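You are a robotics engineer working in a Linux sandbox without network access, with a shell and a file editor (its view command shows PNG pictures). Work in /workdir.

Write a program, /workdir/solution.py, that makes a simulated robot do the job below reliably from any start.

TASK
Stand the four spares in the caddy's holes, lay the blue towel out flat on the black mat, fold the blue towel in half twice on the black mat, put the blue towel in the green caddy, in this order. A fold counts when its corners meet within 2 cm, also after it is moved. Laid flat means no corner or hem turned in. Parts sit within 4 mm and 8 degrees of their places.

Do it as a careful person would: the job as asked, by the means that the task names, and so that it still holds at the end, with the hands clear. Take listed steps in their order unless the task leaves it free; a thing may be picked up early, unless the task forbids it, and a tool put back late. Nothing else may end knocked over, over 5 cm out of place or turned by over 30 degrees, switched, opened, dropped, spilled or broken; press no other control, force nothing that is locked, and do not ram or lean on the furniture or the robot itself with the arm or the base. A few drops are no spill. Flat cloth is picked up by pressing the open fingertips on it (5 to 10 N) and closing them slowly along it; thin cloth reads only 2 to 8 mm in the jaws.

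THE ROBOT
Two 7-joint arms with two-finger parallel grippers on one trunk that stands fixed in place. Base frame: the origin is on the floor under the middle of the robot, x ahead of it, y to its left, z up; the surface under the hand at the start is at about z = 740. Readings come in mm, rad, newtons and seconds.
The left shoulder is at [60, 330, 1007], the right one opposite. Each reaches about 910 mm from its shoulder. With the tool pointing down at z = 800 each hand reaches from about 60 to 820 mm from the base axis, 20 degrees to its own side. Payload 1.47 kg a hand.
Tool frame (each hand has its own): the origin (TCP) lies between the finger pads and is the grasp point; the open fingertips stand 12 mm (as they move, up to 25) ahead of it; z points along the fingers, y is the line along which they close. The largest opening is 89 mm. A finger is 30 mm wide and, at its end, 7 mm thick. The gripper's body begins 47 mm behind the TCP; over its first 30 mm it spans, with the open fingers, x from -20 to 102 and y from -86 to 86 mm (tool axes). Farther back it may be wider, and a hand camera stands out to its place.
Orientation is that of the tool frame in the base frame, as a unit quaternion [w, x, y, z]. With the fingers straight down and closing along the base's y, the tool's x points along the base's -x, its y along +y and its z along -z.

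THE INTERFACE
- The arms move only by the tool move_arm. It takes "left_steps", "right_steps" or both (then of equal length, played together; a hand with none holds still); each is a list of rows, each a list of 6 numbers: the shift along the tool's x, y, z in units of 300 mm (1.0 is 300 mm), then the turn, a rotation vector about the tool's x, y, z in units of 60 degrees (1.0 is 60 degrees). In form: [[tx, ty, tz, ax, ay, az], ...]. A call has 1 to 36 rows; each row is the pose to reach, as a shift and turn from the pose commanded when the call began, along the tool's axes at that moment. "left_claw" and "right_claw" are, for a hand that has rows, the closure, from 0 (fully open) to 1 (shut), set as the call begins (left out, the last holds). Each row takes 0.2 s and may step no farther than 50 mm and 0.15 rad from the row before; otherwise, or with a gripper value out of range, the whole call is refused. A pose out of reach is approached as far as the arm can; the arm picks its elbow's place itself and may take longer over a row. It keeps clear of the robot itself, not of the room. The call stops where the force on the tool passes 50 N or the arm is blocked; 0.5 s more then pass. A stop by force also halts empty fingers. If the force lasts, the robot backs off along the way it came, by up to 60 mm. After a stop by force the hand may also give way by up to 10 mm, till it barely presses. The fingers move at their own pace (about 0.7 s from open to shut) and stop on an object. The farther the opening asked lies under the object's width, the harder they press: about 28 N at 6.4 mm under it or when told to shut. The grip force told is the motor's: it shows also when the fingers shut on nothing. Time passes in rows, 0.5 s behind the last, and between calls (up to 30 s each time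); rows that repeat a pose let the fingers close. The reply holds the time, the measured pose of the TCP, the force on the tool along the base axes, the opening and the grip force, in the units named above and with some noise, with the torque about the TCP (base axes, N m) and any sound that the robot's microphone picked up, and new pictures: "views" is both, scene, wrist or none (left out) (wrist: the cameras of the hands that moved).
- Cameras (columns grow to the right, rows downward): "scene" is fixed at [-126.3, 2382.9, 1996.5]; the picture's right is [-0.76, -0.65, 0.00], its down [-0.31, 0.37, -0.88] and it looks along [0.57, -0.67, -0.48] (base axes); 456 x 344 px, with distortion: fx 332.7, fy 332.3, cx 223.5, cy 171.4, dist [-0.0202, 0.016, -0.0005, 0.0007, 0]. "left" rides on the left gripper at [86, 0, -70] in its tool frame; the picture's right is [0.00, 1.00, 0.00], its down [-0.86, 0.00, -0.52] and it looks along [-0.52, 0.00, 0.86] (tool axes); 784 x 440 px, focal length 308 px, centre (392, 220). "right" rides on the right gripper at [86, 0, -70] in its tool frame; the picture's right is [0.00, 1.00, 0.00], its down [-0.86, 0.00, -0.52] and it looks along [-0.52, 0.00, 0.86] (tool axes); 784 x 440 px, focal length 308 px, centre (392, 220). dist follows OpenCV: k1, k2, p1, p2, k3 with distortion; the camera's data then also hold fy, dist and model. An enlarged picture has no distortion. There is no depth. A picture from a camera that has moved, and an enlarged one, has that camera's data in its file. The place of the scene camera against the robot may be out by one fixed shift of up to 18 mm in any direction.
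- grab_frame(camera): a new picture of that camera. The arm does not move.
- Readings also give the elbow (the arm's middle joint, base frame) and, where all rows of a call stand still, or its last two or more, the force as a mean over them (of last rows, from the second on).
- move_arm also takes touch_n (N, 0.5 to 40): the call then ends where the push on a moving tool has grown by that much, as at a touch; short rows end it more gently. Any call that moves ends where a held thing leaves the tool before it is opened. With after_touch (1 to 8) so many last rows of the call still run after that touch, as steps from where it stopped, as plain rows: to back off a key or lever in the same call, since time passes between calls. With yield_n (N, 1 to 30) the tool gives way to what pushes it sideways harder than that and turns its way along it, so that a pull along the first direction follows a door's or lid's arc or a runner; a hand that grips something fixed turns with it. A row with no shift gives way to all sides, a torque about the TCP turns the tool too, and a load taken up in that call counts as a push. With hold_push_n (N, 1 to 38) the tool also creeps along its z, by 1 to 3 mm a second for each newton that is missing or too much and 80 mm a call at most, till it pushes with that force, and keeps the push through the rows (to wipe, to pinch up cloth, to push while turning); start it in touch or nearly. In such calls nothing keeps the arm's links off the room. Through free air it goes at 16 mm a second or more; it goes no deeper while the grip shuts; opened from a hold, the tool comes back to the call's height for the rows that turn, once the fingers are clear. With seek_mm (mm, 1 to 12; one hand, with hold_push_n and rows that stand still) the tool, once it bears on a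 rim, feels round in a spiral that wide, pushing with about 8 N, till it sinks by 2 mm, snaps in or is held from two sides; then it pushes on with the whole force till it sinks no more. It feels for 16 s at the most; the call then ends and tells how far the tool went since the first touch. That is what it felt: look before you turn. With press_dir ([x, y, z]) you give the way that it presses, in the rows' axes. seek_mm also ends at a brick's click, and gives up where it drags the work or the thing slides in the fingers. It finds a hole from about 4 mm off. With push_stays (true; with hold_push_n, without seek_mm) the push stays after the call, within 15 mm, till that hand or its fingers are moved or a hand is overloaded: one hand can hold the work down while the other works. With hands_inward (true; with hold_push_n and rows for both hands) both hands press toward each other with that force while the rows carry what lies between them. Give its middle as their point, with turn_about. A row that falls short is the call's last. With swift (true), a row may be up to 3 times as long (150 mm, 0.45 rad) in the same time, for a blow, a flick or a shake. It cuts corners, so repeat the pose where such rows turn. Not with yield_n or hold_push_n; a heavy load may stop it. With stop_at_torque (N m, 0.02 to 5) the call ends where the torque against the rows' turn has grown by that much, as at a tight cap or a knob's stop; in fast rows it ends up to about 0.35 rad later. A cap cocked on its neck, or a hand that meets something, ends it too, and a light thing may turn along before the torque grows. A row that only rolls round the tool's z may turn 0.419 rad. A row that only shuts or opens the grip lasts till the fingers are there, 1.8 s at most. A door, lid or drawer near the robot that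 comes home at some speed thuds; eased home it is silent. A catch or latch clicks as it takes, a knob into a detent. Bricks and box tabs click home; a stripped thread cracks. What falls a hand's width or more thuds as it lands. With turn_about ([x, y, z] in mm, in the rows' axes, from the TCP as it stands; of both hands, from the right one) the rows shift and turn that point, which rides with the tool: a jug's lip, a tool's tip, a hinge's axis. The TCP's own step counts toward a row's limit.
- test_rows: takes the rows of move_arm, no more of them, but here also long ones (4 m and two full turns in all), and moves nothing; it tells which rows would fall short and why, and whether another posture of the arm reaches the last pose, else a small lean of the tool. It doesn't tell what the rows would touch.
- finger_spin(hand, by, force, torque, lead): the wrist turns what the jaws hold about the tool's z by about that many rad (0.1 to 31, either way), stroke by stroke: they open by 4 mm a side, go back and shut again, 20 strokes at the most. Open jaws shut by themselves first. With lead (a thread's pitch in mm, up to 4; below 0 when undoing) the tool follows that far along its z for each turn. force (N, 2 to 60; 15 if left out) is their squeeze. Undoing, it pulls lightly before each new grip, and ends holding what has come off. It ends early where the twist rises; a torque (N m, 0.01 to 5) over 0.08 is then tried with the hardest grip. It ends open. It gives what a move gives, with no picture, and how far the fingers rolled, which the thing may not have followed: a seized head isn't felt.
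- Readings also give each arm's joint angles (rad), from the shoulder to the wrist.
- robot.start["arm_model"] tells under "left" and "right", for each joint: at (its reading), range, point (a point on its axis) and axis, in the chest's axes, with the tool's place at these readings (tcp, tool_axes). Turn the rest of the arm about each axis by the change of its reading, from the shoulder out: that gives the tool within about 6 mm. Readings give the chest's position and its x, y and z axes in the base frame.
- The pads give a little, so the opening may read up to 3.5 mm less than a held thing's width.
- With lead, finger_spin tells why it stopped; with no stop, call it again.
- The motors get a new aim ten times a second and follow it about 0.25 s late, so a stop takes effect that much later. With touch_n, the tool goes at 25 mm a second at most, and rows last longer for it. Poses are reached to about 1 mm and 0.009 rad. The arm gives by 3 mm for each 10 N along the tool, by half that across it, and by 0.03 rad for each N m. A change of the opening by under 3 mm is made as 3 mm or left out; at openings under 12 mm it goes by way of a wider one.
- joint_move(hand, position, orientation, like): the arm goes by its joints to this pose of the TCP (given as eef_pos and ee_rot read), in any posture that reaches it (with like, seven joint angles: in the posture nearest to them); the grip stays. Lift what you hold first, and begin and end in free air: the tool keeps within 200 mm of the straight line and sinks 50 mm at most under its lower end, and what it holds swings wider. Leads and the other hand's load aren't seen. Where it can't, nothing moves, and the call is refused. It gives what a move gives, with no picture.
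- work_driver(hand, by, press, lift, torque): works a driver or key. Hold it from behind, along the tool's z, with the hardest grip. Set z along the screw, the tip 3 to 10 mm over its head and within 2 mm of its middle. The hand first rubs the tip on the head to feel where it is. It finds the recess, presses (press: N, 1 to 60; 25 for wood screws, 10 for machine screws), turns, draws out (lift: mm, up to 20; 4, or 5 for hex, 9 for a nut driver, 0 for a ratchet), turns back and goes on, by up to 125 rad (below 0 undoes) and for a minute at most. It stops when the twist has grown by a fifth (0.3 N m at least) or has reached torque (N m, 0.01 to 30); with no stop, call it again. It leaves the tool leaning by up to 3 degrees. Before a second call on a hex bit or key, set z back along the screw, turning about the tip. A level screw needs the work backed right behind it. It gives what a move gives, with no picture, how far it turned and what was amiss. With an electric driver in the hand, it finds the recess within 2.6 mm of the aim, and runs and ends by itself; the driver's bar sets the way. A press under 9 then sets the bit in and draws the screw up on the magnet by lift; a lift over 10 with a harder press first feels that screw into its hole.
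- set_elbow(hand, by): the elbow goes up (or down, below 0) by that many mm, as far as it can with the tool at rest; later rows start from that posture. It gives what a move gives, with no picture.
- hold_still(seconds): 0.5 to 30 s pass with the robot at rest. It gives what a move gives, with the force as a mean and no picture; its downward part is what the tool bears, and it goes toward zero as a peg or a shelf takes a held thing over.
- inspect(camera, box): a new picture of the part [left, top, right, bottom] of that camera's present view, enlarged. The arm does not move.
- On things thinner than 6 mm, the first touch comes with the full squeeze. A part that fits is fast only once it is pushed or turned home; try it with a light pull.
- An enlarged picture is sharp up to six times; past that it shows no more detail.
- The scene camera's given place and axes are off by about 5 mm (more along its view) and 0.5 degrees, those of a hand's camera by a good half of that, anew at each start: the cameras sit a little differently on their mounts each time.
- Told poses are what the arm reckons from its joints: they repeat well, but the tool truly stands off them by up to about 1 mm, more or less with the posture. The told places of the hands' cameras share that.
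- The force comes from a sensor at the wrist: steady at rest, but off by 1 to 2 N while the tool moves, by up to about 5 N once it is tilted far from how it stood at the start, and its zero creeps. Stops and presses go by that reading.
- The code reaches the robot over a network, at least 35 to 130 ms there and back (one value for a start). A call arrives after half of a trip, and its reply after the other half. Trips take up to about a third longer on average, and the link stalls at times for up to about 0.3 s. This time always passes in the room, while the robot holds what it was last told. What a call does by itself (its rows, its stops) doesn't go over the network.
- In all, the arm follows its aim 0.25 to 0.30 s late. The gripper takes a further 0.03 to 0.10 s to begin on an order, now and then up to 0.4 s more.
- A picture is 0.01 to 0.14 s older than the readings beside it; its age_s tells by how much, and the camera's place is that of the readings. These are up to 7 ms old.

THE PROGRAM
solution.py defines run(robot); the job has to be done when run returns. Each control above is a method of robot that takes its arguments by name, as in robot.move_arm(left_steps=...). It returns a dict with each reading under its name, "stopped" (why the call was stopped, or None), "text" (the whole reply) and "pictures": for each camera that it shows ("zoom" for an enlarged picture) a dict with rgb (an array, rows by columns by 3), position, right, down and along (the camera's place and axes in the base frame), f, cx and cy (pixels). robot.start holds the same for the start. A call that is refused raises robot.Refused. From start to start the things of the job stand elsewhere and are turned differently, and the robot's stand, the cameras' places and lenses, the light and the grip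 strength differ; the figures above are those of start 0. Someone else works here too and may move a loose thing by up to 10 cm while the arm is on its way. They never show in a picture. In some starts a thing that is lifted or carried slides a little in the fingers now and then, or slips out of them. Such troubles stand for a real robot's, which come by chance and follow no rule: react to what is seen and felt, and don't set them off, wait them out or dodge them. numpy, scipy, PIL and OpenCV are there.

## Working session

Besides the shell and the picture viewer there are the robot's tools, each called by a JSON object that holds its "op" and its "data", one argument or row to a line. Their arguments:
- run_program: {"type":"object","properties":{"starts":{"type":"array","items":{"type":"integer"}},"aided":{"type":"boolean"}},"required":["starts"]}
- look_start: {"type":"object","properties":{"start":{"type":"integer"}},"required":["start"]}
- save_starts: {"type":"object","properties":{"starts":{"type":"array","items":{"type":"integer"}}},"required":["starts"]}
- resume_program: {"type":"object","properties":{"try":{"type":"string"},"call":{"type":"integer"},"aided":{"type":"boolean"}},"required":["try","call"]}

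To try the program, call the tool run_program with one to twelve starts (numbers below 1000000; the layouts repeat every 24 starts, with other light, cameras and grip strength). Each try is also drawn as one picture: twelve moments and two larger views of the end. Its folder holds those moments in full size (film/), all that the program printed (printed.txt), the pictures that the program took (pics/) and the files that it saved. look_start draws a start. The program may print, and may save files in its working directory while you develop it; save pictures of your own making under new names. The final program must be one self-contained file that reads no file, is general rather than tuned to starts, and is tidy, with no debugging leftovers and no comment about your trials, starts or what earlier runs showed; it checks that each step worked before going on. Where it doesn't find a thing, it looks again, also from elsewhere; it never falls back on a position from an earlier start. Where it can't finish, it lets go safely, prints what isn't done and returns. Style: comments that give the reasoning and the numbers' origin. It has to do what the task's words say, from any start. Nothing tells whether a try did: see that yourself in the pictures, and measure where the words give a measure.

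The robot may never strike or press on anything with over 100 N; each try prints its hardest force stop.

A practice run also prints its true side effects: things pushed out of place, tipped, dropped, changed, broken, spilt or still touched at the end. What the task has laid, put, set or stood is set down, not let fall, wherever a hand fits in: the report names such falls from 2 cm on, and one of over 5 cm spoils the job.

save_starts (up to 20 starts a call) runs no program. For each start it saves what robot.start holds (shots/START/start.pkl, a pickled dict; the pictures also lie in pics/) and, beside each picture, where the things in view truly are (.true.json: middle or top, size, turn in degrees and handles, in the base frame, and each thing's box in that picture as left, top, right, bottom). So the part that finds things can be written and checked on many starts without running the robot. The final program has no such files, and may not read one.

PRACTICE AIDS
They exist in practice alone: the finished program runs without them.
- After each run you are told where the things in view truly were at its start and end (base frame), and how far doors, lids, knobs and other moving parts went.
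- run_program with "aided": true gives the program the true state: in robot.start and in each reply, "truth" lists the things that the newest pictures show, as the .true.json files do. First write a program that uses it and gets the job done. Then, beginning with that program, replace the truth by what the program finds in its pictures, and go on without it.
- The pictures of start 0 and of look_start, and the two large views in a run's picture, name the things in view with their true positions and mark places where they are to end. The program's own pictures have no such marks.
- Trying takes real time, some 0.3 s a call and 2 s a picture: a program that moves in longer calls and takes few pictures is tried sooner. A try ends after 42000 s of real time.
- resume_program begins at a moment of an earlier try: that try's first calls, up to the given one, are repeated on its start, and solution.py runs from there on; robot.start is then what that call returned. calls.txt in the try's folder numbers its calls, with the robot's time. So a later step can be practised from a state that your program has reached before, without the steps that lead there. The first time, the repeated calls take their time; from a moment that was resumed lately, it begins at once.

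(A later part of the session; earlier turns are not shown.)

```bash
cd /workdir/src && cat c_spares.py
```

```text
# ---------------------------------------------------------------------------------- the bench

# From 430 mm up a camera takes in 600 by 1100 mm; its fingers hide only what is nearer than x = 540.
LOOKOUT = {hand: np.array([600., 200. * SIDE[hand], MAT + 430]) for hand in HANDS}
# Other viewpoints, as offsets from the first.
ELSEWHERE = np.array([[0, 0, 0], [70, 0, -40], [-40, 90, -20], [50, 170, -50], [40, -110, -30]], float)


def park(rig, hand):
    """Draws a hand back toward its shoulder, out of the other's way."""
    rig.move({hand: (np.array([450., 330. * SIDE[hand] - 60 * (hand == 'right') * SIDE[hand], 1120.]), tool(0, LOOK_DOWN))})


def look_from(rig, hand, eye, axes=tool(0, LOOK_DOWN), jaws=None):
    rig.move({hand: looking(eye, axes)}, jaws, rest=1)
    return rig.view(hand)


def search(rig, finder, what):
    """Applies a finder to the right camera's view of the bench, from one place after another."""
    for offset in ELSEWHERE:
        found = finder(look_from(rig, 'right', LOOKOUT['right'] + offset, jaws=WIDE))
        if found is not None:
            return found
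    raise Setback(f'{what} is not to be seen')


def set_up(rig):
    """Brings both cameras over the bench, calibrates them and returns the bench."""
    for hand in HANDS:
        rig.posture(hand, looking(LOOKOUT[hand]))
    views = {hand: rig.view(hand) for hand in HANDS}
    for hand in HANDS:
        rig.calibrate(hand, [View(rig.robot.start['pictures'][hand]), views[hand]])
    park(rig, 'left')
    # The bench as a whole is grey enough to find the mat by; the mat then gives the exact balance.
    rig.gains['right'] = white_balance(views['right'], around(LOOKOUT['right'] + [90, 150, 0], 400))
    mat = search(rig, find_mat, 'the mat')
    rig.gains = {hand: white_balance(views[hand], mat) for hand in HANDS}
    note('SETUP', repr(dict(mat=[mat.centre.round(1).tolist(), *np.round(mat[1:], 1).tolist()], shift={h: v.round(2).tolist() for h, v in rig.shift.items()}, gains={h: v.round(3).tolist() for h, v in rig.gains.items()})))  #DBG
    return Bench(mat, find_edge(rig.view('right'), mat))


# ---------------------------------------------------------------------------------- the spares

LEAN = 25                     # with this lean the arm reaches the block, and the camera sees the hole
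CLEAR = MAT + 135             # at this height of the TCP the fingers pass over every standing spare
PROBES = ((0, 0), (-1.2, 0.5), (1.2, 0.5), (0, 1.2), (-1.2, -0.7), (1.2, -0.7), (-2.4, 0), (2.4, 0), (0, -1.2), (0, 0))
ROOM = 14                     # the jaws open this much wider than a spare to go down round it


def clearance(point, axes, opening, others):
    """The least gap between the gripper and other spares, given as {spare: place}."""
    # A finger is 8 mm thick at its tip and its links stand out more and more toward the body.
    shell = [(x, side * (opening / 2 + out), z) for side in (1, -1) for x in (-15, 0, 15)
             for z, out in ((20, 0), (20, 8), (0, 9), (-12, 14), (-25, 24), (-40, 40))]
    shell += [(x, y, z) for x in (-20, 20, 60, 102) for y in range(-60, 61, 30) for z in (-47, -77)]
    shell = point + np.array(shell) @ axes.T
    gap = 50.
    for spare, place in others.items():
        way = toward(place.heading) if place.lying else UP
        along = (shell - place.foot) @ way
        beside = np.linalg.norm(shell - place.foot - along[:, None] * way, axis=1) - spare.rings[-1][0] - 3 * (spare is PHIAL)
        gap = min(gap, np.maximum(beside, np.maximum(along - spare.height, -along)).min())
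    return gap


def grasp_of(spare, place, heading):
    """The spare is held by the ends of the pads, 14 mm ahead of the TCP."""
    axes = tool(heading, LEAN)
    return place.foot + spare.grip * UP - 14 * axes[:, 2], axes


def best_heading(rig, spare, place, others):
    """The heading that leaves the fingers most room, else the easiest, and that room."""
    easy = bearing('right', place.foot) / 2
    if spare is CARTON:
        headings = [wrap(place.heading, 90) + quarter for quarter in (-90, 0, 90)]
    else:
        headings = range(-40, 81, 10)
    rooms = {heading: clearance(*grasp_of(spare, place, heading), spare.width + ROOM, others)
             for heading in headings
             if -50 <= heading <= 85 and rig.reaches('right', grasp_of(spare, place, heading))}
    if not rooms:
        return easy, -50.
    heading = max(rooms, key=lambda heading: min(rooms[heading], 12) - 0.05 * abs(heading - easy))
    return heading, rooms[heading]


def look_down_on(rig, spare, place, others):
    """A spare's place from close above it; it may have been moved or have fallen over."""
    for _ in range(3):
        middle = at_height(middle_of(spare, place), CLEAR + 100)
        view = look_from(rig, 'right', middle, tool(best_heading(rig, spare, place, others)[0], LEAN), spare.width + ROOM)
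        place = find_below(view, spare, around(middle, 110))
        if place is None:
            raise Setback(f'the {spare.name} is no longer where it was')
        if distance(middle_of(spare, place)[:2], middle[:2]) < 8:
            break
    return place


def holds(rig, spare):
    return -1.8 < rig.opening('right') - spare.width < 3


def check_held(rig, spare):
    if not holds(rig, spare):
        raise Setback(f'the {spare.name} is not in the jaws')


def go_round(rig, spare, pose):
    """Lowers the open fingers on either side of a spare, gently, in case it has been moved."""
    rig.move({'right': pose}, step=5, touch_n=4)
    if rig.stopped:
        raise Setback(f'a finger met something beside the {spare.name}')


def close_on(rig, spare, point):
    """Closes the jaws; returns where the given point of the spare then is in the tool's frame."""
    # 3 mm under the width holds firmly and spares the carton.
    rig.grip('right', spare.width - 3)
    check_held(rig, spare)
    held = rig.axes('right').T @ (point - rig.position('right'))
    return held * [1, 0, 1]                        # the jaws have centred it


def pick(rig, spare, place, others):
    """Grips a standing spare; returns where its foot is in the tool's frame."""
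    point, axes = grasp_of(spare, place, best_heading(rig, spare, place, others)[0])
    rig.move({'right': (at_height(point, CLEAR), axes)})
    go_round(rig, spare, (point, axes))
    view = rig.view('right')
    seen = find_standing(view, spare, around(place.foot, 30))
    note('between', spare.name, seen and (seen.foot - place.foot, seen.misfit))  #DBG
    if seen is None or distance(seen.foot, place.foot) > 6:
        keep(view, 'not between', [place.foot], true=False)  #DBG
        raise Setback(f'the {spare.name} is not between the fingers')
    return close_on(rig, spare, place.foot)


def lower_to_touch(rig, depth, step=4):
    rig.move({'right': (rig.position('right') - depth * UP, None)}, step=step, touch_n=3)


def insert(rig, spare, held, caddy):
    """Carries the held spare to its hole and lets it down to the caddy's floor; returns the hole."""
    # The carton has to be square to its hole. The tube's is next to the wall, which the wrist
    # keeps off by leaning toward it.
    axes = tool(caddy.box.heading - 20 * (spare is TUBE), LEAN)

    def over(point, z):
        return at_height(point, z) - axes @ held, axes

    def foot():
        return rig.position('right') + rig.axes('right') @ held

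    high = MAT + PHIAL.height + 10
    front = -55 * toward(caddy.box.heading)
    hole = caddy.holes[spare]
    rig.rise('right', high - foot()[2])
    rig.move({'right': [over(hole + front, high), over(hole + front, BLOCK_TOP + 25)]}, rest=2)
    check_held(rig, spare)
    hole = find_hole(rig.view('right'), Caddy(caddy.box, around(hole, 24), None), spare)
    if hole is None:
        raise Setback(f'the hole for the {spare.name} is no longer where it was')
    rig.move({'right': [over(hole, BLOCK_TOP + 25), over(hole, BLOCK_TOP + 12)]}, rest=1)
    # The arm misses a pose by up to 1 mm and half a degree, and the hole is only 0.7 mm wider a side.
    # Rubbed round on the rim, a tall spare tilts in the jaws; so it is lifted between probes.
    for offset in PROBES:
        rig.move({'right': [(rig.position('right') + at_height(point, BLOCK_TOP + 3) - foot(), None)
                            for point in (foot(), hole[:2] + offset)]}, rest=1)
        lower_to_touch(rig, 10, 1.5)
        note('probe', spare.name, offset, foot() - hole, bool(rig.stopped))  #DBG
        check_held(rig, spare)
        if not rig.stopped:
            lower_to_touch(rig, foot()[2] - CADDY_FLOOR + 1.5)
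            break
    note('first touch', spare.name, foot() - hole, rig.opening('right'))  #DBG
    if rig.stopped and foot()[2] > CADDY_FLOOR + 6:
        check_held(rig, spare)
        rig.play({'right': [rig.pose('right')] * 4}, hold_push_n=6, seek_mm=4,
                 press_dir=(rig.axes('right').T @ -UP).tolist())
        note('seek', foot() - hole, str(rig.stopped)[30:100])  #DBG
    check_held(rig, spare)
    # It may have slid in the jaws, so half of the hole's depth is taken as being in.
    if foot()[2] > BLOCK_TOP - 14:
        raise Setback(f'the {spare.name} did not go into its hole')
    return hole


def let_go(rig, spare, room=5):
    """Opens just enough to be free, as the gaps beside a seated spare are 14 mm, and draws off."""
    rig.grip('right', spare.width + room)
    rig.move({'right': (at_height(rig.position('right'), CLEAR + 5), None)}, step=25)


def put_back(rig, spare, pose):
    """Stands the held spare where it was taken from, so that it can be gripped afresh."""
    high = pose[0][2] + PHIAL.height + 10
    rig.move({'right': [(at_height(rig.position('right'), high), None), (at_height(pose[0], high), pose[1]),
                        raised(pose, 20)]})
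    lower_to_touch(rig, 30)
    let_go(rig, spare, ROOM)


def seat(rig, spare, place, others, caddy):
    held = pick(rig, spare, place, others)
    taken = rig.pose('right')
    try:
        hole = insert(rig, spare, held, caddy)
    except Setback:
        if holds(rig, spare):
            put_back(rig, spare, taken)
        raise
    let_go(rig, spare)
    # From straight above only its top shows, and that has to lie over the hole.
    view = look_from(rig, 'right', at_height(hole, CLEAR + 108), tool(caddy.box.heading - 20 * (spare is TUBE), LEAN))
    seen = find_standing(view, spare, around(hole, 36))
    note('seated', spare.name, seen and (seen.foot - hole, seen.misfit))  #DBG
    if seen is None or distance(seen.foot[:2], hole[:2]) > 7:
        keep(view, 'not seated')  #DBG
        raise Setback(f'the {spare.name} does not stand in its hole')


WAIST = 35                    # this far from its foot, any of the spares is near its balance


def grip_lying(rig, spare, waist, axes, opening):
    """Grips a lying spare with the fingertips 3 mm over the mat; returns the pose."""
    pose = at_height(waist, MAT + 3 + 15 * abs(axes[2, 0])) - finger_length(spare.width) * axes[:, 2], axes
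    rig.move({'right': [raised(pose, 110), raised(pose, 45)]}, opening)
    go_round(rig, spare, pose)
    close_on(rig, spare, waist)
    return pose


def line_up(rig, spare, place, spot):
    """Lays a fallen spare on the spot, along the arm's bearing; returns its new place."""
    waist = place.foot + WAIST * toward(place.heading)
    easy = bearing('right', waist)
    axes = reach_down(rig, 'right', waist, easy + wrap(place.heading - easy, 180))
    if axes is None:
        raise Setback(f'the {spare.name} lies out of reach')
    # Where the reach keeps the jaws askew to it, they open wider and turn it as they close.
    askew = wrap(place.heading - heading_of(axes[:, 0]))
    slant = np.radians(min(abs(wrap(askew, 180)), 50))
    point = grip_lying(rig, spare, waist, axes, spare.width / np.cos(slant) + 30 * np.tan(slant) + ROOM)[0]
    swing = turn(UP, bearing('right', spot) - heading_of(axes[:, 0]))
    goal = at_height(spot, waist[2]) + swing @ (point - waist), swing @ axes
    rig.move({'right': [raised((point, axes), 50), raised(goal, 50), raised(goal, 8)]})
    lower_to_touch(rig, 9)
    check_held(rig, spare)
    let_go(rig, spare, ROOM)
    heading = bearing('right', spot) + 180 * (abs(askew) > 90)
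    return Place(at_height(spot, waist[2]) - WAIST * toward(heading), heading, True, 0.)


def stand_up(rig, spare, place):
    """Stands up a spare that lies along the arm's bearing, by a quarter turn of the wrist."""
    waist = place.foot + WAIST * toward(place.heading)
    easy = bearing('right', waist)
    # Leaning back by more than this, the camera would come too near the mat.
    first, last = (-20, 70) if abs(wrap(place.heading - easy)) < 90 else (60, -30)
    rest = outstretched('right', at_height(waist, CLEAR + 20), 10)
    rig.posture('right', rest)
    point, axes = grip_lying(rig, spare, waist, tool(easy, first), spare.width + ROOM)
    upright = tool(easy, last)
    goal = at_height(waist, MAT) - upright @ axes.T @ (place.foot - point), upright
    rig.move({'right': [raised((point, axes), 45), raised(goal, 35), raised(goal, 12)]})
    lower_to_touch(rig, 25)
    check_held(rig, spare)
    let_go(rig, spare, ROOM)
    rig.move({'right': rest})


def raise_fallen(rig, spare, place, others, mat, feet):
    """Stands a fallen spare up on the near part of the mat, where the hand can lean both ways."""
    # The ends of the tube and the carton look alike, but the foot stays near to where it was.
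    middle = middle_of(spare, place)
    if spare in (TUBE, CARTON) and (middle - feet.get(spare, place.foot)) @ toward(place.heading) < 0:
        place = place._replace(foot=2 * middle - place.foot, heading=place.heading + 180)
    spot = max((mat.point(-120, left) for left in (-70, -115, -25)),
               key=lambda spot: min([150] + [distance(spot, middle_of(*other)) for other in others.items()]))
    place = line_up(rig, spare, place, spot)
    feet[spare] = place.foot
    stand_up(rig, spare, place)


def survey_holes(rig):
    """Finds the caddy with the holes that are empty, and the spares that stand in the others."""
    caddy = search(rig, find_caddy, 'the caddy')
    view = look_from(rig, 'right', caddy.block.point(-40, 10, CLEAR + 125))
    holes = {spare: find_hole(view, caddy, spare) for spare in SPARES}
    seated = [spare for spare in SPARES if holes[spare] is None and find_standing(view, spare, caddy.block)]
    return caddy._replace(holes={spare: hole for spare, hole in holes.items() if hole is not None}), seated


def survey_spares(rig, mat, caddy, wanted):
    """Roughly where the wanted spares are. They may have been moved 100 mm, or have fallen on the way."""
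    floor = compartment_of(caddy)
    areas = (Box(mat.point(20), mat.heading, mat.length + 20, mat.width + 160),
             floor._replace(centre=floor.point(-8), length=floor.length - 36))
    places = {}

    def finder(view):
        for area, spare in product(areas, wanted):
            place = places.get(spare) or find_standing(view, spare, area) or spare is TUBE and find_lying(view, spare, area)
            if place:
                places[spare] = place
        keep(view, 'survey', [middle_of(s, p) for s, p in places.items()], true=False)  #DBG
        return places if len(places) == len(wanted) else None

    try:
        return search(rig, finder, 'a spare')
    except Setback:
        return places


def free_right_hand(rig):
    """Sets down what the right hand holds and rises clear of the spares."""
    if rig.reply['right_grip_force'] > 5 and rig.opening('right') > TUBE.width - 2:
        lower_to_touch(rig, max(rig.position('right')[2] - MAT - 25, 1))
    rig.grip('right', min(rig.opening('right') + 8, WIDE))
    rig.move({'right': (at_height(rig.position('right'), max(CLEAR + 40, rig.position('right')[2])), None)})


def stand_spares(rig, mat):
    """Seats one spare after another; returns the names of those that it could not."""
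    wanted, caddy = list(SPARES), None
    feet, fallen, setbacks = {}, set(), Counter()
    feet = DBG.get('feet', feet)  #DBG
    for _ in range(DBG.get('goes', 24)):
        spare = None
        try:
            if caddy is None:
                caddy, seated = survey_holes(rig)
                wanted = [spare for spare in wanted if spare not in seated]
            if not wanted:
                break
            places = survey_spares(rig, mat, caddy, wanted)
            others = {spare: {s: p for s, p in places.items() if s is not spare} for spare in places}
            ready = [spare for spare in wanted if spare in places and spare in caddy.holes]
            if not ready:
                raise Setback('no spare with an empty hole is to be seen')
            # Take the first in order round which the fingers have 4 mm, else the one with most room.
            # The fallen need much room and so come last; one that keeps failing gives way to the others.
            spare = max(ready, key=lambda s: min(best_heading(rig, s, places[s], others[s])[1], 4)
                        - 100 * (s in fallen) - 20 * (setbacks[s] // 2))
            place = look_down_on(rig, spare, places[spare], others[spare])
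            note('place', spare.name, place.foot, place.heading, place.lying, place.misfit, TRUTH.get(spare.name, {}).get('centre'))  #DBG
            if not place.lying:
                feet[spare] = place.foot
                seat(rig, spare, place, others[spare], caddy)
                wanted.remove(spare)
            elif fallen | {spare} >= set(ready) or spare in fallen:
                raise_fallen(rig, spare, place, others[spare], mat, feet)
                fallen.discard(spare)
            else:
                fallen.add(spare)
        except Setback as setback:
            print(f'Trying again: {setback}.')
            note('SETBACK', setback)  #DBG
            caddy = None
            setbacks[spare] += 1
            free_right_hand(rig)
    return [spare.name for spare in wanted]
```

```bash
cd /workdir/src && cat d_1see.py d_2handle.py
```

```text
# ---------------------------------------------------------------------------------- seeing the towel

LENGTH, WIDTH = 350., 250.
DIAGONAL = np.hypot(LENGTH, WIDTH)
CLOTH = MAT + 2.5                        # the top of one layer on the mat


class Corner(namedtuple('Corner', 'index tip point angle')):
    """A bend of an outline: its index and tip there, and the point where its two sides would meet."""

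    @property
    def gap(self):
        return distance(self.tip, self.point)

    @property
    def square(self):
        """Whether it looks like one of the towel's own corners, if perhaps a curled one."""
        return abs(self.angle - 90) < 24 and self.gap < 14

    @property
    def sharp(self):
        """Turned in by as little as 20 mm, a corner falls 12 mm short of its point."""
        return abs(self.angle - 90) < 14 and self.gap < 8


class Hem(namedtuple('Hem', 'start end inward whole merit')):
    """A stretch of hem. inward: the way from it on to its cloth. whole: it has a square corner at both ends."""

    @property
    def short(self):
        """Whether it is a long hem with a side of the towel turned in."""
        return self.whole and distance(self.start, self.end) < LENGTH - 14


class Shape:
    """The towel as it lies: its outline, counter-clockwise and a point a millimetre, and its corners."""

    def __init__(self, view, contour, level):
        points = view.on_level(np.vstack([contour[::2], contour[:1]]), level)
        if cv2.contourArea(np.float32(points[:, :2]), True) < 0:
            points = points[::-1]
        along = np.r_[0, np.cumsum(np.linalg.norm(np.diff(points, axis=0), axis=1))]
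        self.view = view
        self.outline = np.array([np.interp(np.arange(along[-1]), along, column) for column in points.T]).T
        self.area = area_of(self.outline) / (LENGTH * WIDTH)
        self.middle = self.outline.mean(0)
        # A corner is where the outline turns outward by more than 45 degrees within 50 mm each way.
        ahead, behind = np.roll(self.outline, -50, 0) - self.outline, self.outline - np.roll(self.outline, 50, 0)
        bend = gaussian_filter1d(angle_from(behind, ahead), 8, mode='wrap')
        peaks = np.nonzero((bend > 45) & (bend == maximum_filter1d(bend, 81, mode='wrap')))[0]
        self.corners = [self.corner_at(index) for index in peaks]

    def along(self, index, steps):
        return self.outline[(index + np.asarray(steps)) % len(self.outline)]

    def depth(self, point):
        """How far inside the outline a point is."""
        return cv2.pointPolygonTest(np.float32(self.outline[::4, :2]), (float(point[0]), float(point[1])), True)

    def shadows(self):
        """By what part the darkest lines well inside it are darker than the cloth beside them."""
        light = np.log(self.view.rgb[..., 1:].mean(2) + 10)
        dark = cv2.GaussianBlur(light, (0, 0), 4) - cv2.GaussianBlur(light, (0, 0), 0.9)
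        box, parts = Box.around(self.outline), np.arange(-0.5, 0.5, 0.012)
        points = [box.point(ahead * (box.length - 56), left * (box.width - 56), self.middle[2]) for ahead in parts for left in parts]
        return np.percentile(sample(dark, self.view.pixels(points)), 99)

    def corner_at(self, index):
        sides = []
        for way in (1, -1):
            points = self.along(index, way * np.arange(25, 70))
            direction = np.linalg.svd(points - points.mean(0), full_matrices=False)[2][0]
            sides.append((points.mean(0), direction * np.sign(direction @ (points[-1] - points[0]))))
        angle = angle_from(sides[0][1], sides[1][1]) % 360
        point = meeting_point(sides)[0] if 30 < angle < 150 else self.outline[index]
        steps = np.arange(-25, 26)
        index += steps[np.linalg.norm(self.along(index, steps) - point, axis=1).argmin()]
        return Corner(index, self.along(index, 0), point, angle)

    def hem_from(self, corner, way):
        """Follows the hem from a corner, forward (1) or back (-1) along the outline, while it runs straight."""
        points = self.along(corner.index, way * np.arange(400))
        steps = np.arange(40, 365)
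        bend = way * angle_from(points[steps] - points[np.maximum(steps - 80, 8)], points[steps + 20] - points[steps])
        last = np.argmax(np.r_[np.abs(bend[:-1]) > 30, True])
        end = points[steps[last] + 10]
        others = [other for other in self.corners if other.square and distance(other.tip, end) < 25]
        end, clarity = others[0].tip if others else end, 0.02
        if bend[last] < 0 and steps[last] < 200:
            end, clarity = self.hem_within(points[8], points[steps[last]], way)
        inward = way * toward(heading_of(end - corner.tip) + 90)
        return Hem(corner.tip, end, inward, bool(others), min(distance(corner.tip, end), 300) + 3000 * clarity)

    def hem_within(self, start, notch, way):
        """Where two hems cross, the upper one goes on over the cloth as a thin dark line.

        Returns its end and by what part it is darker; grain alone gives up to 0.004.
        """
        light = np.log(self.view.rgb[..., 1:].mean(2) + 10)
        dark = (cv2.GaussianBlur(light, (0, 0), 2.5) - cv2.GaussianBlur(light, (0, 0), 0.9)).clip(-0.02, 0.02)
        lines = []
        for angle in range(-12, 13):
            direction = toward(heading_of(notch - start) + angle)
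            for aside in range(-4, 5, 2):
                points = notch + aside * np.cross(UP, direction) + np.arange(25, 105)[:, None] * direction
                lines.append((sample(dark, self.view.pixels(points)).mean(), angle))
        clarity, angle = max(lines)
        if clarity < 0.005:
            return notch, 0.
        direction = toward(heading_of(notch - start) + angle)
        ends = notch + np.arange(0, LENGTH - distance(start, notch), 4)[:, None] * direction
        beside = [self.depth(end + 10 * way * np.cross(UP, direction)) > 0 for end in ends]
        return ends[max(np.argmin(beside + [False]) - 1, 0)], clarity


def find_towel(view, area, level=CLOTH):
    """The shape of the largest blue patch within the area, or None."""
    mask = opened(view.mask('towel'), 2)
    mask[rows, columns] = area.holds(view.on_level(np.c_[columns, rows] + .5, level))
    found = patches(mask, (60 * view.focal / (view.eye[2] - level)) ** 2)
    return Shape(view, found[0], level) if found else None


def thin_lines(image, within):
    """How much each pixel stands out as part of a thin light line, in units of the picture's grain."""
    x, y = np.meshgrid(*[np.arange(-14, 15)] * 2)
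    answers = []
    for way in circle(1, 24)[:12]:
        along, across = (x * way[0] + y * way[1]) / 6, (y * way[0] - x * way[1]) / 1.5
        kernel = (1 - across ** 2) * np.exp(-(along ** 2 + across ** 2) / 2)
        answers.append(cv2.filter2D(image, -1, (kernel - kernel.mean()) / kernel.clip(0).sum()))
    # An edge is 4 pixels wide; the sheen on a wrinkle is 20, and is taken off.
    sheen = (cv2.GaussianBlur(image, (0, 0), 3.5) - cv2.GaussianBlur(image, (0, 0), 9)).clip(0)
    return (np.max(answers, 0) - 0.6 * sheen) / np.hypot(1.5 * np.median(np.abs(answers[0][within])), 0.002)


def layer_edges(view, cloth):
    """From 0 to 1, how surely a pixel is on a layer's edge: seen aslant a pale line, or in the shade a dark one."""
    within = cv2.erode(cloth, np.ones((9, 9)), borderValue=0) > 0
    if not within.any():
        raise Setback('the towel is no longer where it was')
    light, blue = np.log(view.rgb + 10), view.rgb[..., 2]
    # The weave drops out of the ratio of red to blue, except where the blue is overexposed.
    glare = cv2.dilate(np.uint8(blue >= max(0.985 * blue.max(), 215)), np.ones((7, 7)))
    lines = np.maximum(thin_lines(light[..., 0] - light[..., 2], within) / (1 + glare),
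                       thin_lines(-light[..., 1:].mean(2), within))
    lines = cv2.dilate(np.float32((lines / 3 - 1).clip(0, 1) * within), np.ones((3, 3)))      # 3 to 6 times the grain
    for piece in patches(cv2.dilate(np.uint8(lines > 0.3), np.ones((15, 15)))):
        if cv2.minEnclosingCircle(np.float32(piece))[1] < 110 and sample(within * 1., piece).all():
            cv2.fillPoly(lines, [np.int32(piece)], 0)       # a short line that ends within the cloth is a crease
    DBG['lines'] = lines  #DBG
    return lines


def trace_layers(view, rays):
    """Where each ray, a row of points that starts on the top layer, leaves that layer, and where the towel.

    The top layer's edge is the cheapest smooth path over all rays. It costs to be off any edge,
    and to have another edge inside; where none shows, the outline serves.
    """
    cloth = np.zeros(view.grey.shape, np.uint8)
    cv2.fillPoly(cloth, [np.int32(patch) for patch in patches(opened(view.mask('blue')), 2000)], 1)
    pixels, rows = view.pixels(rays), np.arange(len(rays))
    on = np.logical_or.accumulate(((sample(cloth, pixels) > 0) & view.inside(pixels))[:, ::-1], 1)[:, ::-1]
    rim, line = (on.sum(1) - 1).clip(0), sample(layer_edges(view, cloth), pixels)
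    passed = np.maximum.accumulate(np.pad(line, ((0, 0), (4, 0)))[:, :-4], 1)
    line[rows, rim] = 0.7
    costs = 1 - line + 0.35 * passed + 2 * ~on
    steps, total, back = np.arange(-5, 6), costs[0], []
    for cost in costs[1:]:
        options = np.array([np.roll(total, step) + 0.02 * abs(step) for step in steps])
        back.append(steps[options.argmin(0)])
        total = options.min(0) + cost
    path = [total.argmin()]
    for step in back[::-1]:
        path.append((path[-1] - step[path[-1]]) % len(total))
    return rays[rows, path[::-1]], rays[rows, rim]


def tips_in(view, frame):
    """The top layer's corner and the outline's corners, as seen on the frame's level.

    The frame stands on the corner of the rectangle round the towel, which lies behind it and to its right.
    """
    fan = np.array([toward(frame.heading + angle) for angle in np.arange(-5, 95, 0.5)])
    top, rim = trace_layers(view, frame.point(-62, -62, frame.centre[2]) + fan[:, None] * np.arange(10, 115, 0.5)[:, None])
    outward = toward(frame.heading + 45)
    # A curled corner is blunt; its point is about over the middle of the blunt part.
    out = top @ outward
    middle = top[out > out.max() - 3].mean(0)
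    peaks = find_peaks(rim @ outward, prominence=1.2, distance=8)[0]
    return middle + (out.max() + 1 - middle @ outward) * outward, list(rim[peaks] + 0.5 * outward)


def locate_tips(views, frame):
    """The top layer's corner, and those of the others that show. Their heights come from two views."""
    def locate(tip, partners, otherwise):
        meetings = [meeting_point([(view.eye, unit(seen - view.eye)) for view, seen in zip(views, (tip, partner))])
                    for partner in partners]
        meetings = [(point, miss) for point, miss in meetings if miss < 2 and MAT - 4 < point[2] < MAT + 32]
        return min(meetings, key=lambda meeting: meeting[1], default=[otherwise])[0]

    (top, rim), (top_again, rim_again) = (tips_in(view, frame) for view in views)
    # Where the views disagree, the inner corner is that of a crease.
    top = locate(top, [top_again], max(top, top_again, key=lambda tip: frame.local(tip).sum()))
    others = [locate(tip, rim_again, tip) for tip in rim]
    return top, [tip for tip in others if distance(*views[0].on_level(views[0].pixels([tip, top]), top[2])) > 3]


# ---------------------------------------------------------------------------------- handling cloth

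EMPTY = 0.9                              # shut jaws read up to 0.4 mm; with one layer in them, 1.5 or more
PINCH = 42                               # jaws this wide raise a ridge; narrower ones slide over the cloth


def touching(point, axes, opening):
    """The pose in which the fingertips' lowest edge is on the mat at the point."""
    edge = [-15 * np.sign(axes[2, 0]) * (abs(axes[2, 0]) > 0.05), 0, finger_length(opening)]
    return at_height(point, MAT) - axes @ edge, axes


def reach_down(rig, hand, spot, heading):
    """The steepest orientation that reaches the spot with the jaws closing across a heading, or None.

    Both fingertips have to touch, so the tool can lean only along that heading; backward by
    little, as that brings the camera down. Far out, or where the wrist would have to wind round
    the other way, the heading gives way toward the arm's.
    """
    toward_arm = bearing(hand, spot) - heading
    for give, lean in ((0, 0), (0, 15), (0, -15), (25, 0), (0, 28), (25, 28), (50, 28), (75, 28)):
        axes = tool(heading + np.clip(toward_arm, -give, give), lean)
        if abs(toward_arm) - give < 158 and rig.reaches(hand, raised(touching(spot, axes, PINCH), 10)):
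            return axes


def check_cloth(rig, hands):
    for hand in hands:
        if rig.opening(hand) < EMPTY:
            raise Setback(f'the {hand} hand has no cloth in it')


def pinch(rig, spots):
    """Presses the open fingertips on the cloth at {hand: (point, axes)}, closes them along it and lifts the ridge.

    The hands are so stiff that one layer more under a finger takes the other off the cloth, so
    they are first tilted till both fingers bear.
    """
    def load(hand):
        return np.array([rig.reply[hand + '_ft_force'], rig.reply[hand + '_ft_torque']])

    def press(opening, tilts):
        rig.play({hand: [(rig.position(hand), rig.axes(hand) @ turn([1, 0, 0], tilt))] * 2 for hand, tilt in tilts.items()},
                 opening, hold_push_n=8)

    poses = {hand: touching(*spot, PINCH) for hand, spot in spots.items()}
    for hand in sorted(poses, reverse=True):          # the right hand first, as it has been looking from the middle
        point, axes = raised(poses[hand], 110)        # and drawn back, to keep the elbow bent
        rig.posture(hand, (point - 35 * toward(bearing(hand, point)), axes))
    rig.move({hand: raised(pose, 35) for hand, pose in poses.items()}, PINCH, rest=2)
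    free = {hand: load(hand) for hand in poses}
    rig.move({hand: raised(pose, 4) for hand, pose in poses.items()}, step=5, touch_n=6)
    tilts = dict.fromkeys(poses, 0.)
    for _ in range(6):
        press(PINCH, tilts)
        for hand, tilt in tilts.items():
            push, torque = (load(hand) - free[hand]) @ rig.axes(hand)
            # Where the push acts: -1 and 1 are the two fingertips. A tilt of 1.5 degrees makes up for one layer.
            where = (1000 * torque[0] + finger_length(PINCH) * push[1]) / max(-push[2], 2) / (PINCH / 2 + 3.5)
            tilt = -tilt / 2 if tilt * where < 0 else np.sign(where) * (abs(tilt) or 1.5)
            tilts[hand] = tilt * (abs(where) > 0.6)
            DBG.setdefault('lv', []).append('%s%.1f' % (hand[0], where))  #DBG
        if not any(tilts.values()):
            break
    note('level', PINCH, *DBG.pop('lv'), *[rig.axes(h)[2, 1] * 57.3 for h in poses], *[rig.position(h) for h in poses])  #DBG
    press(0, dict.fromkeys(poses, 0.))
    rig.rise(list(spots), 15)
    note('pinch', [rig.opening(hand) for hand in spots]); towel('pinched')  #DBG
    check_cloth(rig, spots)
    # Far out, an arm can rise only by drawing back.
    rig.move({hand: (rig.position(hand) + [-25, 0, 25], None) for hand in spots})


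def scrape(rig, edge, inward, bite):
    """Takes up all layers at a folded edge with the right hand.

    One finger pins them, `bite` from the edge, while the other runs along the mat and gets under
    them. To keep that one down, the hand tilts the more, the narrower its jaws get.
    """
    def tilted(tilt):
        return turn(np.cross(inward, UP), tilt) @ tool(heading_of(inward) - 90)

    def to_pin(axes, opening):
        return axes @ [0, -opening / 2, finger_length(opening)]

    openings = np.linspace(bite + 8, 0, 5)
    pose = at_height(edge + bite * inward, CLOTH) - to_pin(tilted(8), openings[0]), tilted(8)
    rig.posture('right', raised(pose, 110))
    rig.move({'right': raised(pose, 32)}, openings[0], rest=2)
    rig.move({'right': pose}, step=5, touch_n=4)
    rig.play({'right': [rig.pose('right')] * 2}, hold_push_n=10)
    for opening, narrower, tilt in zip(openings, openings[1:], (10, 13, 18, 22)):
        pin = rig.position('right') + to_pin(rig.axes('right'), opening)
        rig.play({'right': [(pin - to_pin(tilted(tilt), narrower), tilted(tilt))] * 2}, hold_push_n=10)
        rig.play({'right': [rig.pose('right')] * 2}, narrower, hold_push_n=10)
    rig.rise('right', 15)


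def drag(rig, spots, goals):
    """Slides the towel over the table under the fingertips, which unlike a pinch leaves no crease."""
    axes = tool(0, 15)
    poses = {hand: touching(spot, axes, PINCH) for hand, spot in spots.items()}
    rig.move({hand: [raised(pose, 110), raised(pose, 20)] for hand, pose in poses.items()}, PINCH)
    rig.move({hand: raised(pose, 3) for hand, pose in poses.items()}, step=5, touch_n=4)
    push = dict(hold_push_n=4, press_dir=(axes.T @ -UP).tolist())
    rig.play({hand: [rig.pose(hand)] * 2 for hand in spots}, **push)
    rig.move({hand: (rig.position(hand) + at_height(goals[hand] - spots[hand], 0), None) for hand in spots}, step=12, **push)
    rig.rise(list(spots), 70)


def press_on(rig, spot, force, heading=0.):
    """Brings the right hand's shut fingertips down on the cloth."""
    pose = touching(spot, tool(heading, 12 * (distance(spot[:2], SHOULDER['right']) > 650)), 0)
    rig.move({'right': [raised(pose, 80), raised(pose, 38)]}, 0)
    rig.move({'right': raised(pose, 2)}, step=5, touch_n=force)


def iron(rig, tip, heading):
    """Strokes a curled corner outward, just clear of the flat cloth, and presses it down."""
    press_on(rig, tip - 36 * toward(heading), 3, heading)
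    start = rig.position('right') + 4 * UP
    rig.move({'right': [(start, None), (start + 32 * toward(heading), None)]}, step=4, touch_n=8)
    rig.play({'right': [rig.pose('right')] * 6}, hold_push_n=10, press_dir=(rig.axes('right').T @ -UP).tolist())
    rig.rise('right', 70)
    state('ironed')  #DBG


def slide(rig, spot, shift):
    """Shifts the top layer alone: cloth slips on cloth more easily than on the fingers or the mat."""
    press_on(rig, spot, 3)
    push = dict(hold_push_n=3, press_dir=(rig.axes('right').T @ -UP).tolist())
    rig.play({'right': [rig.pose('right')] * 2}, **push)
    state('pressed %s' % shift[:2])  #DBG
    rig.move({'right': (rig.position('right') + at_height(shift, 0), None)}, step=4, **push)
    rig.rise('right', 70)
    state('slid')  #DBG


def turn_out(rig, hand, tip, outward):
    """Flips a small dog-ear over from behind and presses it flat; `tip` is the middle of its crease."""
    axes = tool(wrap(heading_of(outward) + 90, 180), 15)
    # The ear is 13 mm high. The fingers get under its point, follow it up and over, and come down on its crease.
    route = [raised(touching(tip + out * outward - 9 * axes[:, 0], axes, 0), up)
             for out, up in ((-40, 90), (-40, 15), (-36, 4), (-14, 4), (-4, 13), (4, 8), (9, 7), (3, 12), (3, 0))]
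    rig.posture(hand, raised(route[0], 20))
    rig.move({hand: route[:2]}, 0, rest=2)
    rig.move({hand: route[2:-1]}, step=4, touch_n=8)
    note('turn out', rig.stopped); towel('stroked')  #DBG
    rig.move({hand: route[-1]}, step=4, touch_n=6)
    rig.move({hand: raised(route[-1], 70)})


def shake(rig, hands, times=2):
    """Jerks the cloth up and down by 100 mm, which shakes out folds that friction would keep."""
    rig.play({hand: [raised(rig.pose(hand), by) for by in (-100, -100, 0, 0) * times + (0, 0)] for hand in hands},
             swift=True)
    check_cloth(rig, hands)


def abreast(rig, base, span, *stages):
    """Routes for two hands side by side through (ahead of the base, height over the mat, lean) stages.

    The jaws close across the line between the hands; each camera stays on the side that it is on.
    """
    line = rig.position('left') - rig.position('right')
    return {hand: [(base.point(ahead, SIDE[hand] * span / 2, MAT + height),
                    tool(base.heading, lean, -90 * np.sign(rig.axes(hand)[:, 0] @ line))) for ahead, height, lean in stages]
            for hand in HANDS}


def front_of(bench, left=0.):
    """A base for two hands on the table's edge, before the middle of the mat."""
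    return around((bench.edge, bench.mat.centre[1] + left), 0)


def stretch(rig, most):
    """Draws the hands apart till the cloth pulls with 3 N; returns the span that leaves it just slack."""
    line = at_height(rig.position('left') - rig.position('right'), 0)
    more = (most * unit(line) - line) / 2
    rig.move({hand: (rig.position(hand) + SIDE[hand] * more, None) for hand in HANDS}, step=5, touch_n=3)
    check_cloth(rig, HANDS)
    note('span', distance(*map(rig.position, HANDS)), [rig.opening(hand) for hand in HANDS])  #DBG
    return distance(*map(rig.position, HANDS)) - 10


def release(rig, hands, opening=32):
    """Lets go and draws off; returns where."""
    points = [rig.position(hand) for hand in hands]
    rig.grip(hands, opening)
    rig.rise(hands, 70)
    return points


def stand_by(rig, hand):
    rig.posture(hand, outstretched(hand, (440, 310 * SIDE[hand], 1100), 25))


def look_at_towel(rig, mat):
    """The towel's shape, from where the open fingers hide nothing on the table."""
    area = mat._replace(centre=mat.point(0, 90), length=mat.length + 160, width=mat.width + 270)
    stand_by(rig, 'left')
    for offset in ELSEWHERE:
        rig.posture('right', looking(np.array([570, -60, MAT + 430]) + offset))
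        rig.grip('right', WIDE)
        shape = find_towel(rig.view('right'), area)
        if shape is not None:
            keep(shape.view, 'towel', [c.point for c in shape.corners]); towel()  #DBG
            return shape
    raise Setback('the towel is not to be seen')


def lay_in_row(rig, hand):
    """Shakes out what one hand holds and draws it down across the mat; returns where it let go."""
    def over(x, outward, height, lean):
        return outstretched(hand, (x, outward * SIDE[hand] - 40, MAT + height), lean)

    rig.move({hand: [over(590, max(SIDE[hand] * (rig.position(hand)[1] + 40), -110), 330, 25), over(610, -110, 360, 30)]})
    shake(rig, [hand])
    rig.move({hand: [over(620, 110, 80, 10), over(620, 170, 45, 0)]})
    return release(rig, [hand])


def put_down(rig, bench):
    """Frees the hands after a setback. Cloth that hangs from them is laid on the mat first.

    Shut jaws count as holding whatever they read, as a thread's breadth of hem is enough to drag
    the towel off the table. Returns where they let it go, or None if none was hanging.
    """
    low = [hand for hand in HANDS if rig.position(hand)[2] < MAT + 110]
    aloft = [hand for hand in HANDS if rig.opening(hand) < 20 and hand not in low]
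    if low:
        rig.move({hand: (at_height(rig.position(hand), MAT + 35), None) for hand in low}, step=5, touch_n=3)
        release(rig, low)
    if len(aloft) == 2:
        span = min(distance(*map(rig.position, HANDS)), 300)
        rig.move(abreast(rig, front_of(bench, 45), span, (110, 370, 10), (110, 230, 10), (230, 45, 10)))
        return release(rig, HANDS)
    if aloft:
        stand_by(rig, OTHER[aloft[0]])
        return lay_in_row(rig, aloft[0])


def recover(rig, bench, setback):
    """Reports a setback and puts the towel down, over again if that meets with one too."""
    print(f'Trying again: {setback}.')
    note('SETBACK', setback)  #DBG
    for _ in range(3):
        try:
            return put_down(rig, bench)
        except Setback as another:
            print(f'Trying again: {another}.')
            note('SETBACK2', another)  #DBG
            if max(map(rig.opening, HANDS)) < 20:     # one hand alone is freer to move
                rig.grip(min(HANDS, key=rig.opening), WIDE)
```

```bash
cd /workdir/src && cat d_3spread.py
```

```text
# ---------------------------------------------------------------------------------- spreading

def within_reach(spot):
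    """Both fingertips are on the table, and the hand is clear of the caddy and of the rack at the left."""
    return spot[0] > 502 and -262 < spot[1] < 215


def trail(rig, shape, held, margin):
    """Takes a heap up by its rim, far from where it was last held, and lays it down in a row."""
    spots = np.stack(np.meshgrid(np.arange(500., 900, 6), np.arange(-300., 300, 6)), -1).reshape(-1, 2)
    spots = [spot for spot in spots if within_reach(spot) and shape.depth(spot) > 20 + margin]
    away = np.mean(held, 0)[:2] if held else np.array([900., 300.])       # at first, away from the rack
    for spot in sorted(spots, key=lambda spot: -distance(spot, away)):
        hand = 'left' if spot[1] > -40 else 'right'
        axes = reach_down(rig, hand, spot, bearing(hand, spot))
        if axes is not None:
            stand_by(rig, OTHER[hand])
            pinch(rig, {hand: (spot, axes)})
            return lay_in_row(rig, hand)
    raise Setback('the towel is out of reach')


def grips_at(rig, spots):
    """{hand: (spot, axes)} with the jaws closing across the line between two spots, if both hands get there.

    The ridge that they raise then runs from hand to hand, and the cloth hangs from it in one plane.
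    """
    left, right = sorted(spots, key=lambda spot: -spot[1])
    # The wrists need 150 mm, and one hand cannot work behind the other.
    if left[1] - right[1] < max(0.5 * distance(left, right), 125):
        return None
    grips = {}
    for hand, spot in zip(HANDS, (left, right)):
        outward = heading_of(SIDE[hand] * (left - right))
        axes = reach_down(rig, hand, spot, outward)
        if axes is None and distance(left, right) > 300:       # there is room for a camera between the hands
            axes = reach_down(rig, hand, spot, wrap(outward + 180))
        if axes is None or not within_reach(spot):
            return None
        grips[hand] = spot, axes
    return grips if rig.room_between({hand: touching(*grip, PINCH) for hand, grip in grips.items()}) > 150 else None


def spot_near(shape, end, other, inward, margin, extra):
    """Where to pinch near one end of a line: on the line, or just inside it if it is a hem."""
    way = unit(other - end)
    across = np.cross(UP, way) if inward is None else inward
    offsets = np.arange(-40 if inward is None else -8, 61, 2)
    for along in range(17 + margin + extra, 100, 3):  # at 17 mm the finger is on the cloth with its whole width
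        point = end + along * way
        on = [offset for offset in offsets if shape.depth(point + offset * across) > 0]
        if len(on) > 18:
            # The outer finger goes 5 mm inside a hem.
            first = on[0] if inward is None or on[0] > offsets[0] else 0
            spot = point + across * min(first + PINCH / 2 + 5 + margin if inward is not None else 10, (first + on[-1]) / 2)
            if within_reach(spot):
                return spot
    return end + 40 * way


def best_grips(rig, shape, held, margin, by_hem):
    """Where the two hands should take the towel next, and the hem that this is, if it is one.

    What hung lowest at the last lay is a true corner and lies open; where it was held it may be
    bunched. Held by a hem that starts at such a corner, all the rest of the towel hangs free.
    """
    def freshness(corner):
        return min(150, *(distance(corner.tip[:2], point[:2]) for point in held))

    hems = [shape.hem_from(corner, way) for corner in shape.corners if corner.square and freshness(corner) > 90
            for way in (1, -1)]
    # Held by a short hem, the towel would only come to lie lengthwise, with its long hems out of reach.
    hems = [hem for hem in hems if by_hem and not (hem.whole and distance(hem.start, hem.end) < WIDTH + 12)]
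    DBG['hems'] = hems  #DBG
    pairs = sorted((pair for pair in combinations(shape.corners, 2) if max(map(freshness, pair)) > 90),
                   key=lambda pair: -distance(pair[0].tip, pair[1].tip) - sum(map(freshness, pair)) / 2)
    for line in sorted(hems, key=lambda hem: -hem.merit) + [Hem(a.tip, b.tip, None, False, 0) for a, b in pairs]:
        extra = 38 * line.short                       # a pinch at the very end would clamp the turned-in side
        note('line', None if line.inward is None else line.whole, distance(line.start, line.end), extra)  #DBG
        grips = grips_at(rig, [spot_near(shape, *ends, line.inward, margin, extra)
                               for ends in ((line.start, line.end), (line.end, line.start))])
        if grips:
            return grips, line
    return None, None


def hang(rig, bench, grips):
    """Lifts the towel by two spots, shakes it and pulls it taut; returns the span of the hands."""
    pinch(rig, grips)
    rig.move(abreast(rig, front_of(bench, 65), distance(*map(rig.position, HANDS)) - 20, (110, 370, 10)))
    span = stretch(rig, DIAGONAL)
    rig.move(abreast(rig, front_of(bench, 65), span - 15, (110, 370, 10)))
    shake(rig, HANDS)
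    if DBG.get('scene'): scene('hung')  #DBG
    return stretch(rig, DIAGONAL)


def draw_on(rig, bench, span, whole):
    """Draws the hanging towel on over the table's edge, which strokes its lower corners open."""
    note('draw on')  #DBG
    # A long hem is held with a span of 320 mm. Any more has to stay off the caddy, any less within reach.
    base = front_of(bench, abs(span - 320) / 2)
    # From a whole hem the full width hangs down; from any other line, less.
    end = WIDTH + 15 if whole else WIDTH - 15
    rig.move(abreast(rig, base, span, (-60, 370, 0), (-60, 90, 0)), rest=2)
    rig.move(abreast(rig, base, span, (end - 90, 60, 8), (end, 34, 17 if whole else 10)), step=25)
    check_cloth(rig, HANDS)
    return release(rig, HANDS)


def far_corners(shape):
    """{hand: point} for the points of the outline that lie farthest ahead and to that hand's side."""
    corners = {hand: shape.outline[(shape.outline @ [1, SIDE[hand], 0]).argmax()] for hand in HANDS}
    if corners['left'][1] - corners['right'][1] < LENGTH - 110:
        raise Setback('the far hem is not spread out')
    return corners


def lay_flat(rig, bench, span):
    """Lays the towel down from its far hem toward the robot.

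    The pinch has folded the held hem, so that is let go just past the table's edge, where it
    drops open. Then the towel is slid back on to the mat.
    """
    note('lay flat')  #DBG
    base = front_of(bench)
    rig.move(abreast(rig, base, span, (323, 290, 35), (323, 250, 35)), rest=2)
    rig.move(abreast(rig, base, span, (128, 80, 5), (-25, 55, 0), (-25, 26, 0)), step=25)
    check_cloth(rig, HANDS)
    release(rig, HANDS)
    mat = bench.mat
    corners = far_corners(look_at_towel(rig, mat))
    spots = {hand: corner - [14, 36 * SIDE[hand], 0] for hand, corner in corners.items()}
    apart = distance(*spots.values())
    goals = {hand: mat.point(WIDTH + 5 - mat.length / 2, SIDE[hand] * apart / 2, CLOTH) for hand in HANDS}
    drag(rig, spots, goals)
    return list(goals.values())


def lies_open(shape, mat):
    """Whether the towel is open, on the mat and crosswise. A hem turned in by 15 mm takes 4 percent off the area."""
    tips = [corner.tip for corner in shape.corners]
    return shape.area > 0.99 and len(tips) == 4 and mat.holds(tips, 5).all() and Box.around(tips).width > LENGTH - 20


def smooth_corners(rig, mat, shape):
    """Turns out the open towel's dog-ears, which laying it out again would not; returns its shape."""
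    for _ in range(3):
        ears = [corner for corner in shape.corners if not corner.sharp and corner.gap < 20]
        if not ears or not lies_open(shape, mat):
            break
        outward = unit(np.sign(ears[0].tip - shape.middle) * [1, 1, 0])
        hand = 'left' if outward[1] > 0 else 'right'
        stand_by(rig, OTHER[hand])
        turn_out(rig, hand, ears[0].point - ears[0].gap * outward, outward)
        shape = look_at_towel(rig, mat)
        note('ears', [(int(c.angle), int(c.gap)) for c in shape.corners])  #DBG
    return shape


def spread(rig, bench, held):
    """Lays the towel out again and again, each time by better spots, till it is flat; returns its shape."""
    misses, lays, shorts, laid = 0, 0, 0, False
    for _ in range(DBG.get('rounds', 40)):
        try:
            shape = look_at_towel(rig, bench.mat)
            note('area', shape.area * 100, TRUTH.get('blue towel', {}).get('lies_open', 0) * 100, [(int(c.angle), int(c.gap)) for c in shape.corners], 'real', time.time() - DBG['t0'])  #DBG
            DBG.setdefault('areas', []).append(int(shape.area * 100))  #DBG
            shape = smooth_corners(rig, bench.mat, shape)
            if lies_open(shape, bench.mat) and all(corner.sharp for corner in shape.corners):
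                return shape
            # Cloth keeps its creases, so the same fault may come back each time. Then the towel is
            # hung by a diagonal instead of a hem, or else bunched up anew.
            margin, afresh = 4 * (misses % 4), not held or misses > 3 or lays > 11
            grips, line = (None, None) if afresh else best_grips(rig, shape, held, margin, shorts < 3)
            if grips is None:
                held, lays, shorts, laid = trail(rig, shape, held, margin), 0, 0, False
            else:
                lays, shorts = lays + 1, shorts + 1 if line.short else 0
                show_grips(shape, grips)  #DBG
                span = hang(rig, bench, grips)
                # If laying it flat has just failed, it is turned over, to be taken by its other hem.
                whole = line.whole and span > LENGTH - 50
                laid = whole and not laid
                held = lay_flat(rig, bench, span) if laid else draw_on(rig, bench, span, whole)
            misses = 0
        except Setback as setback:
            held, misses = recover(rig, bench, setback) or held, misses + 1
    raise Setback('the towel would not lie flat')
```

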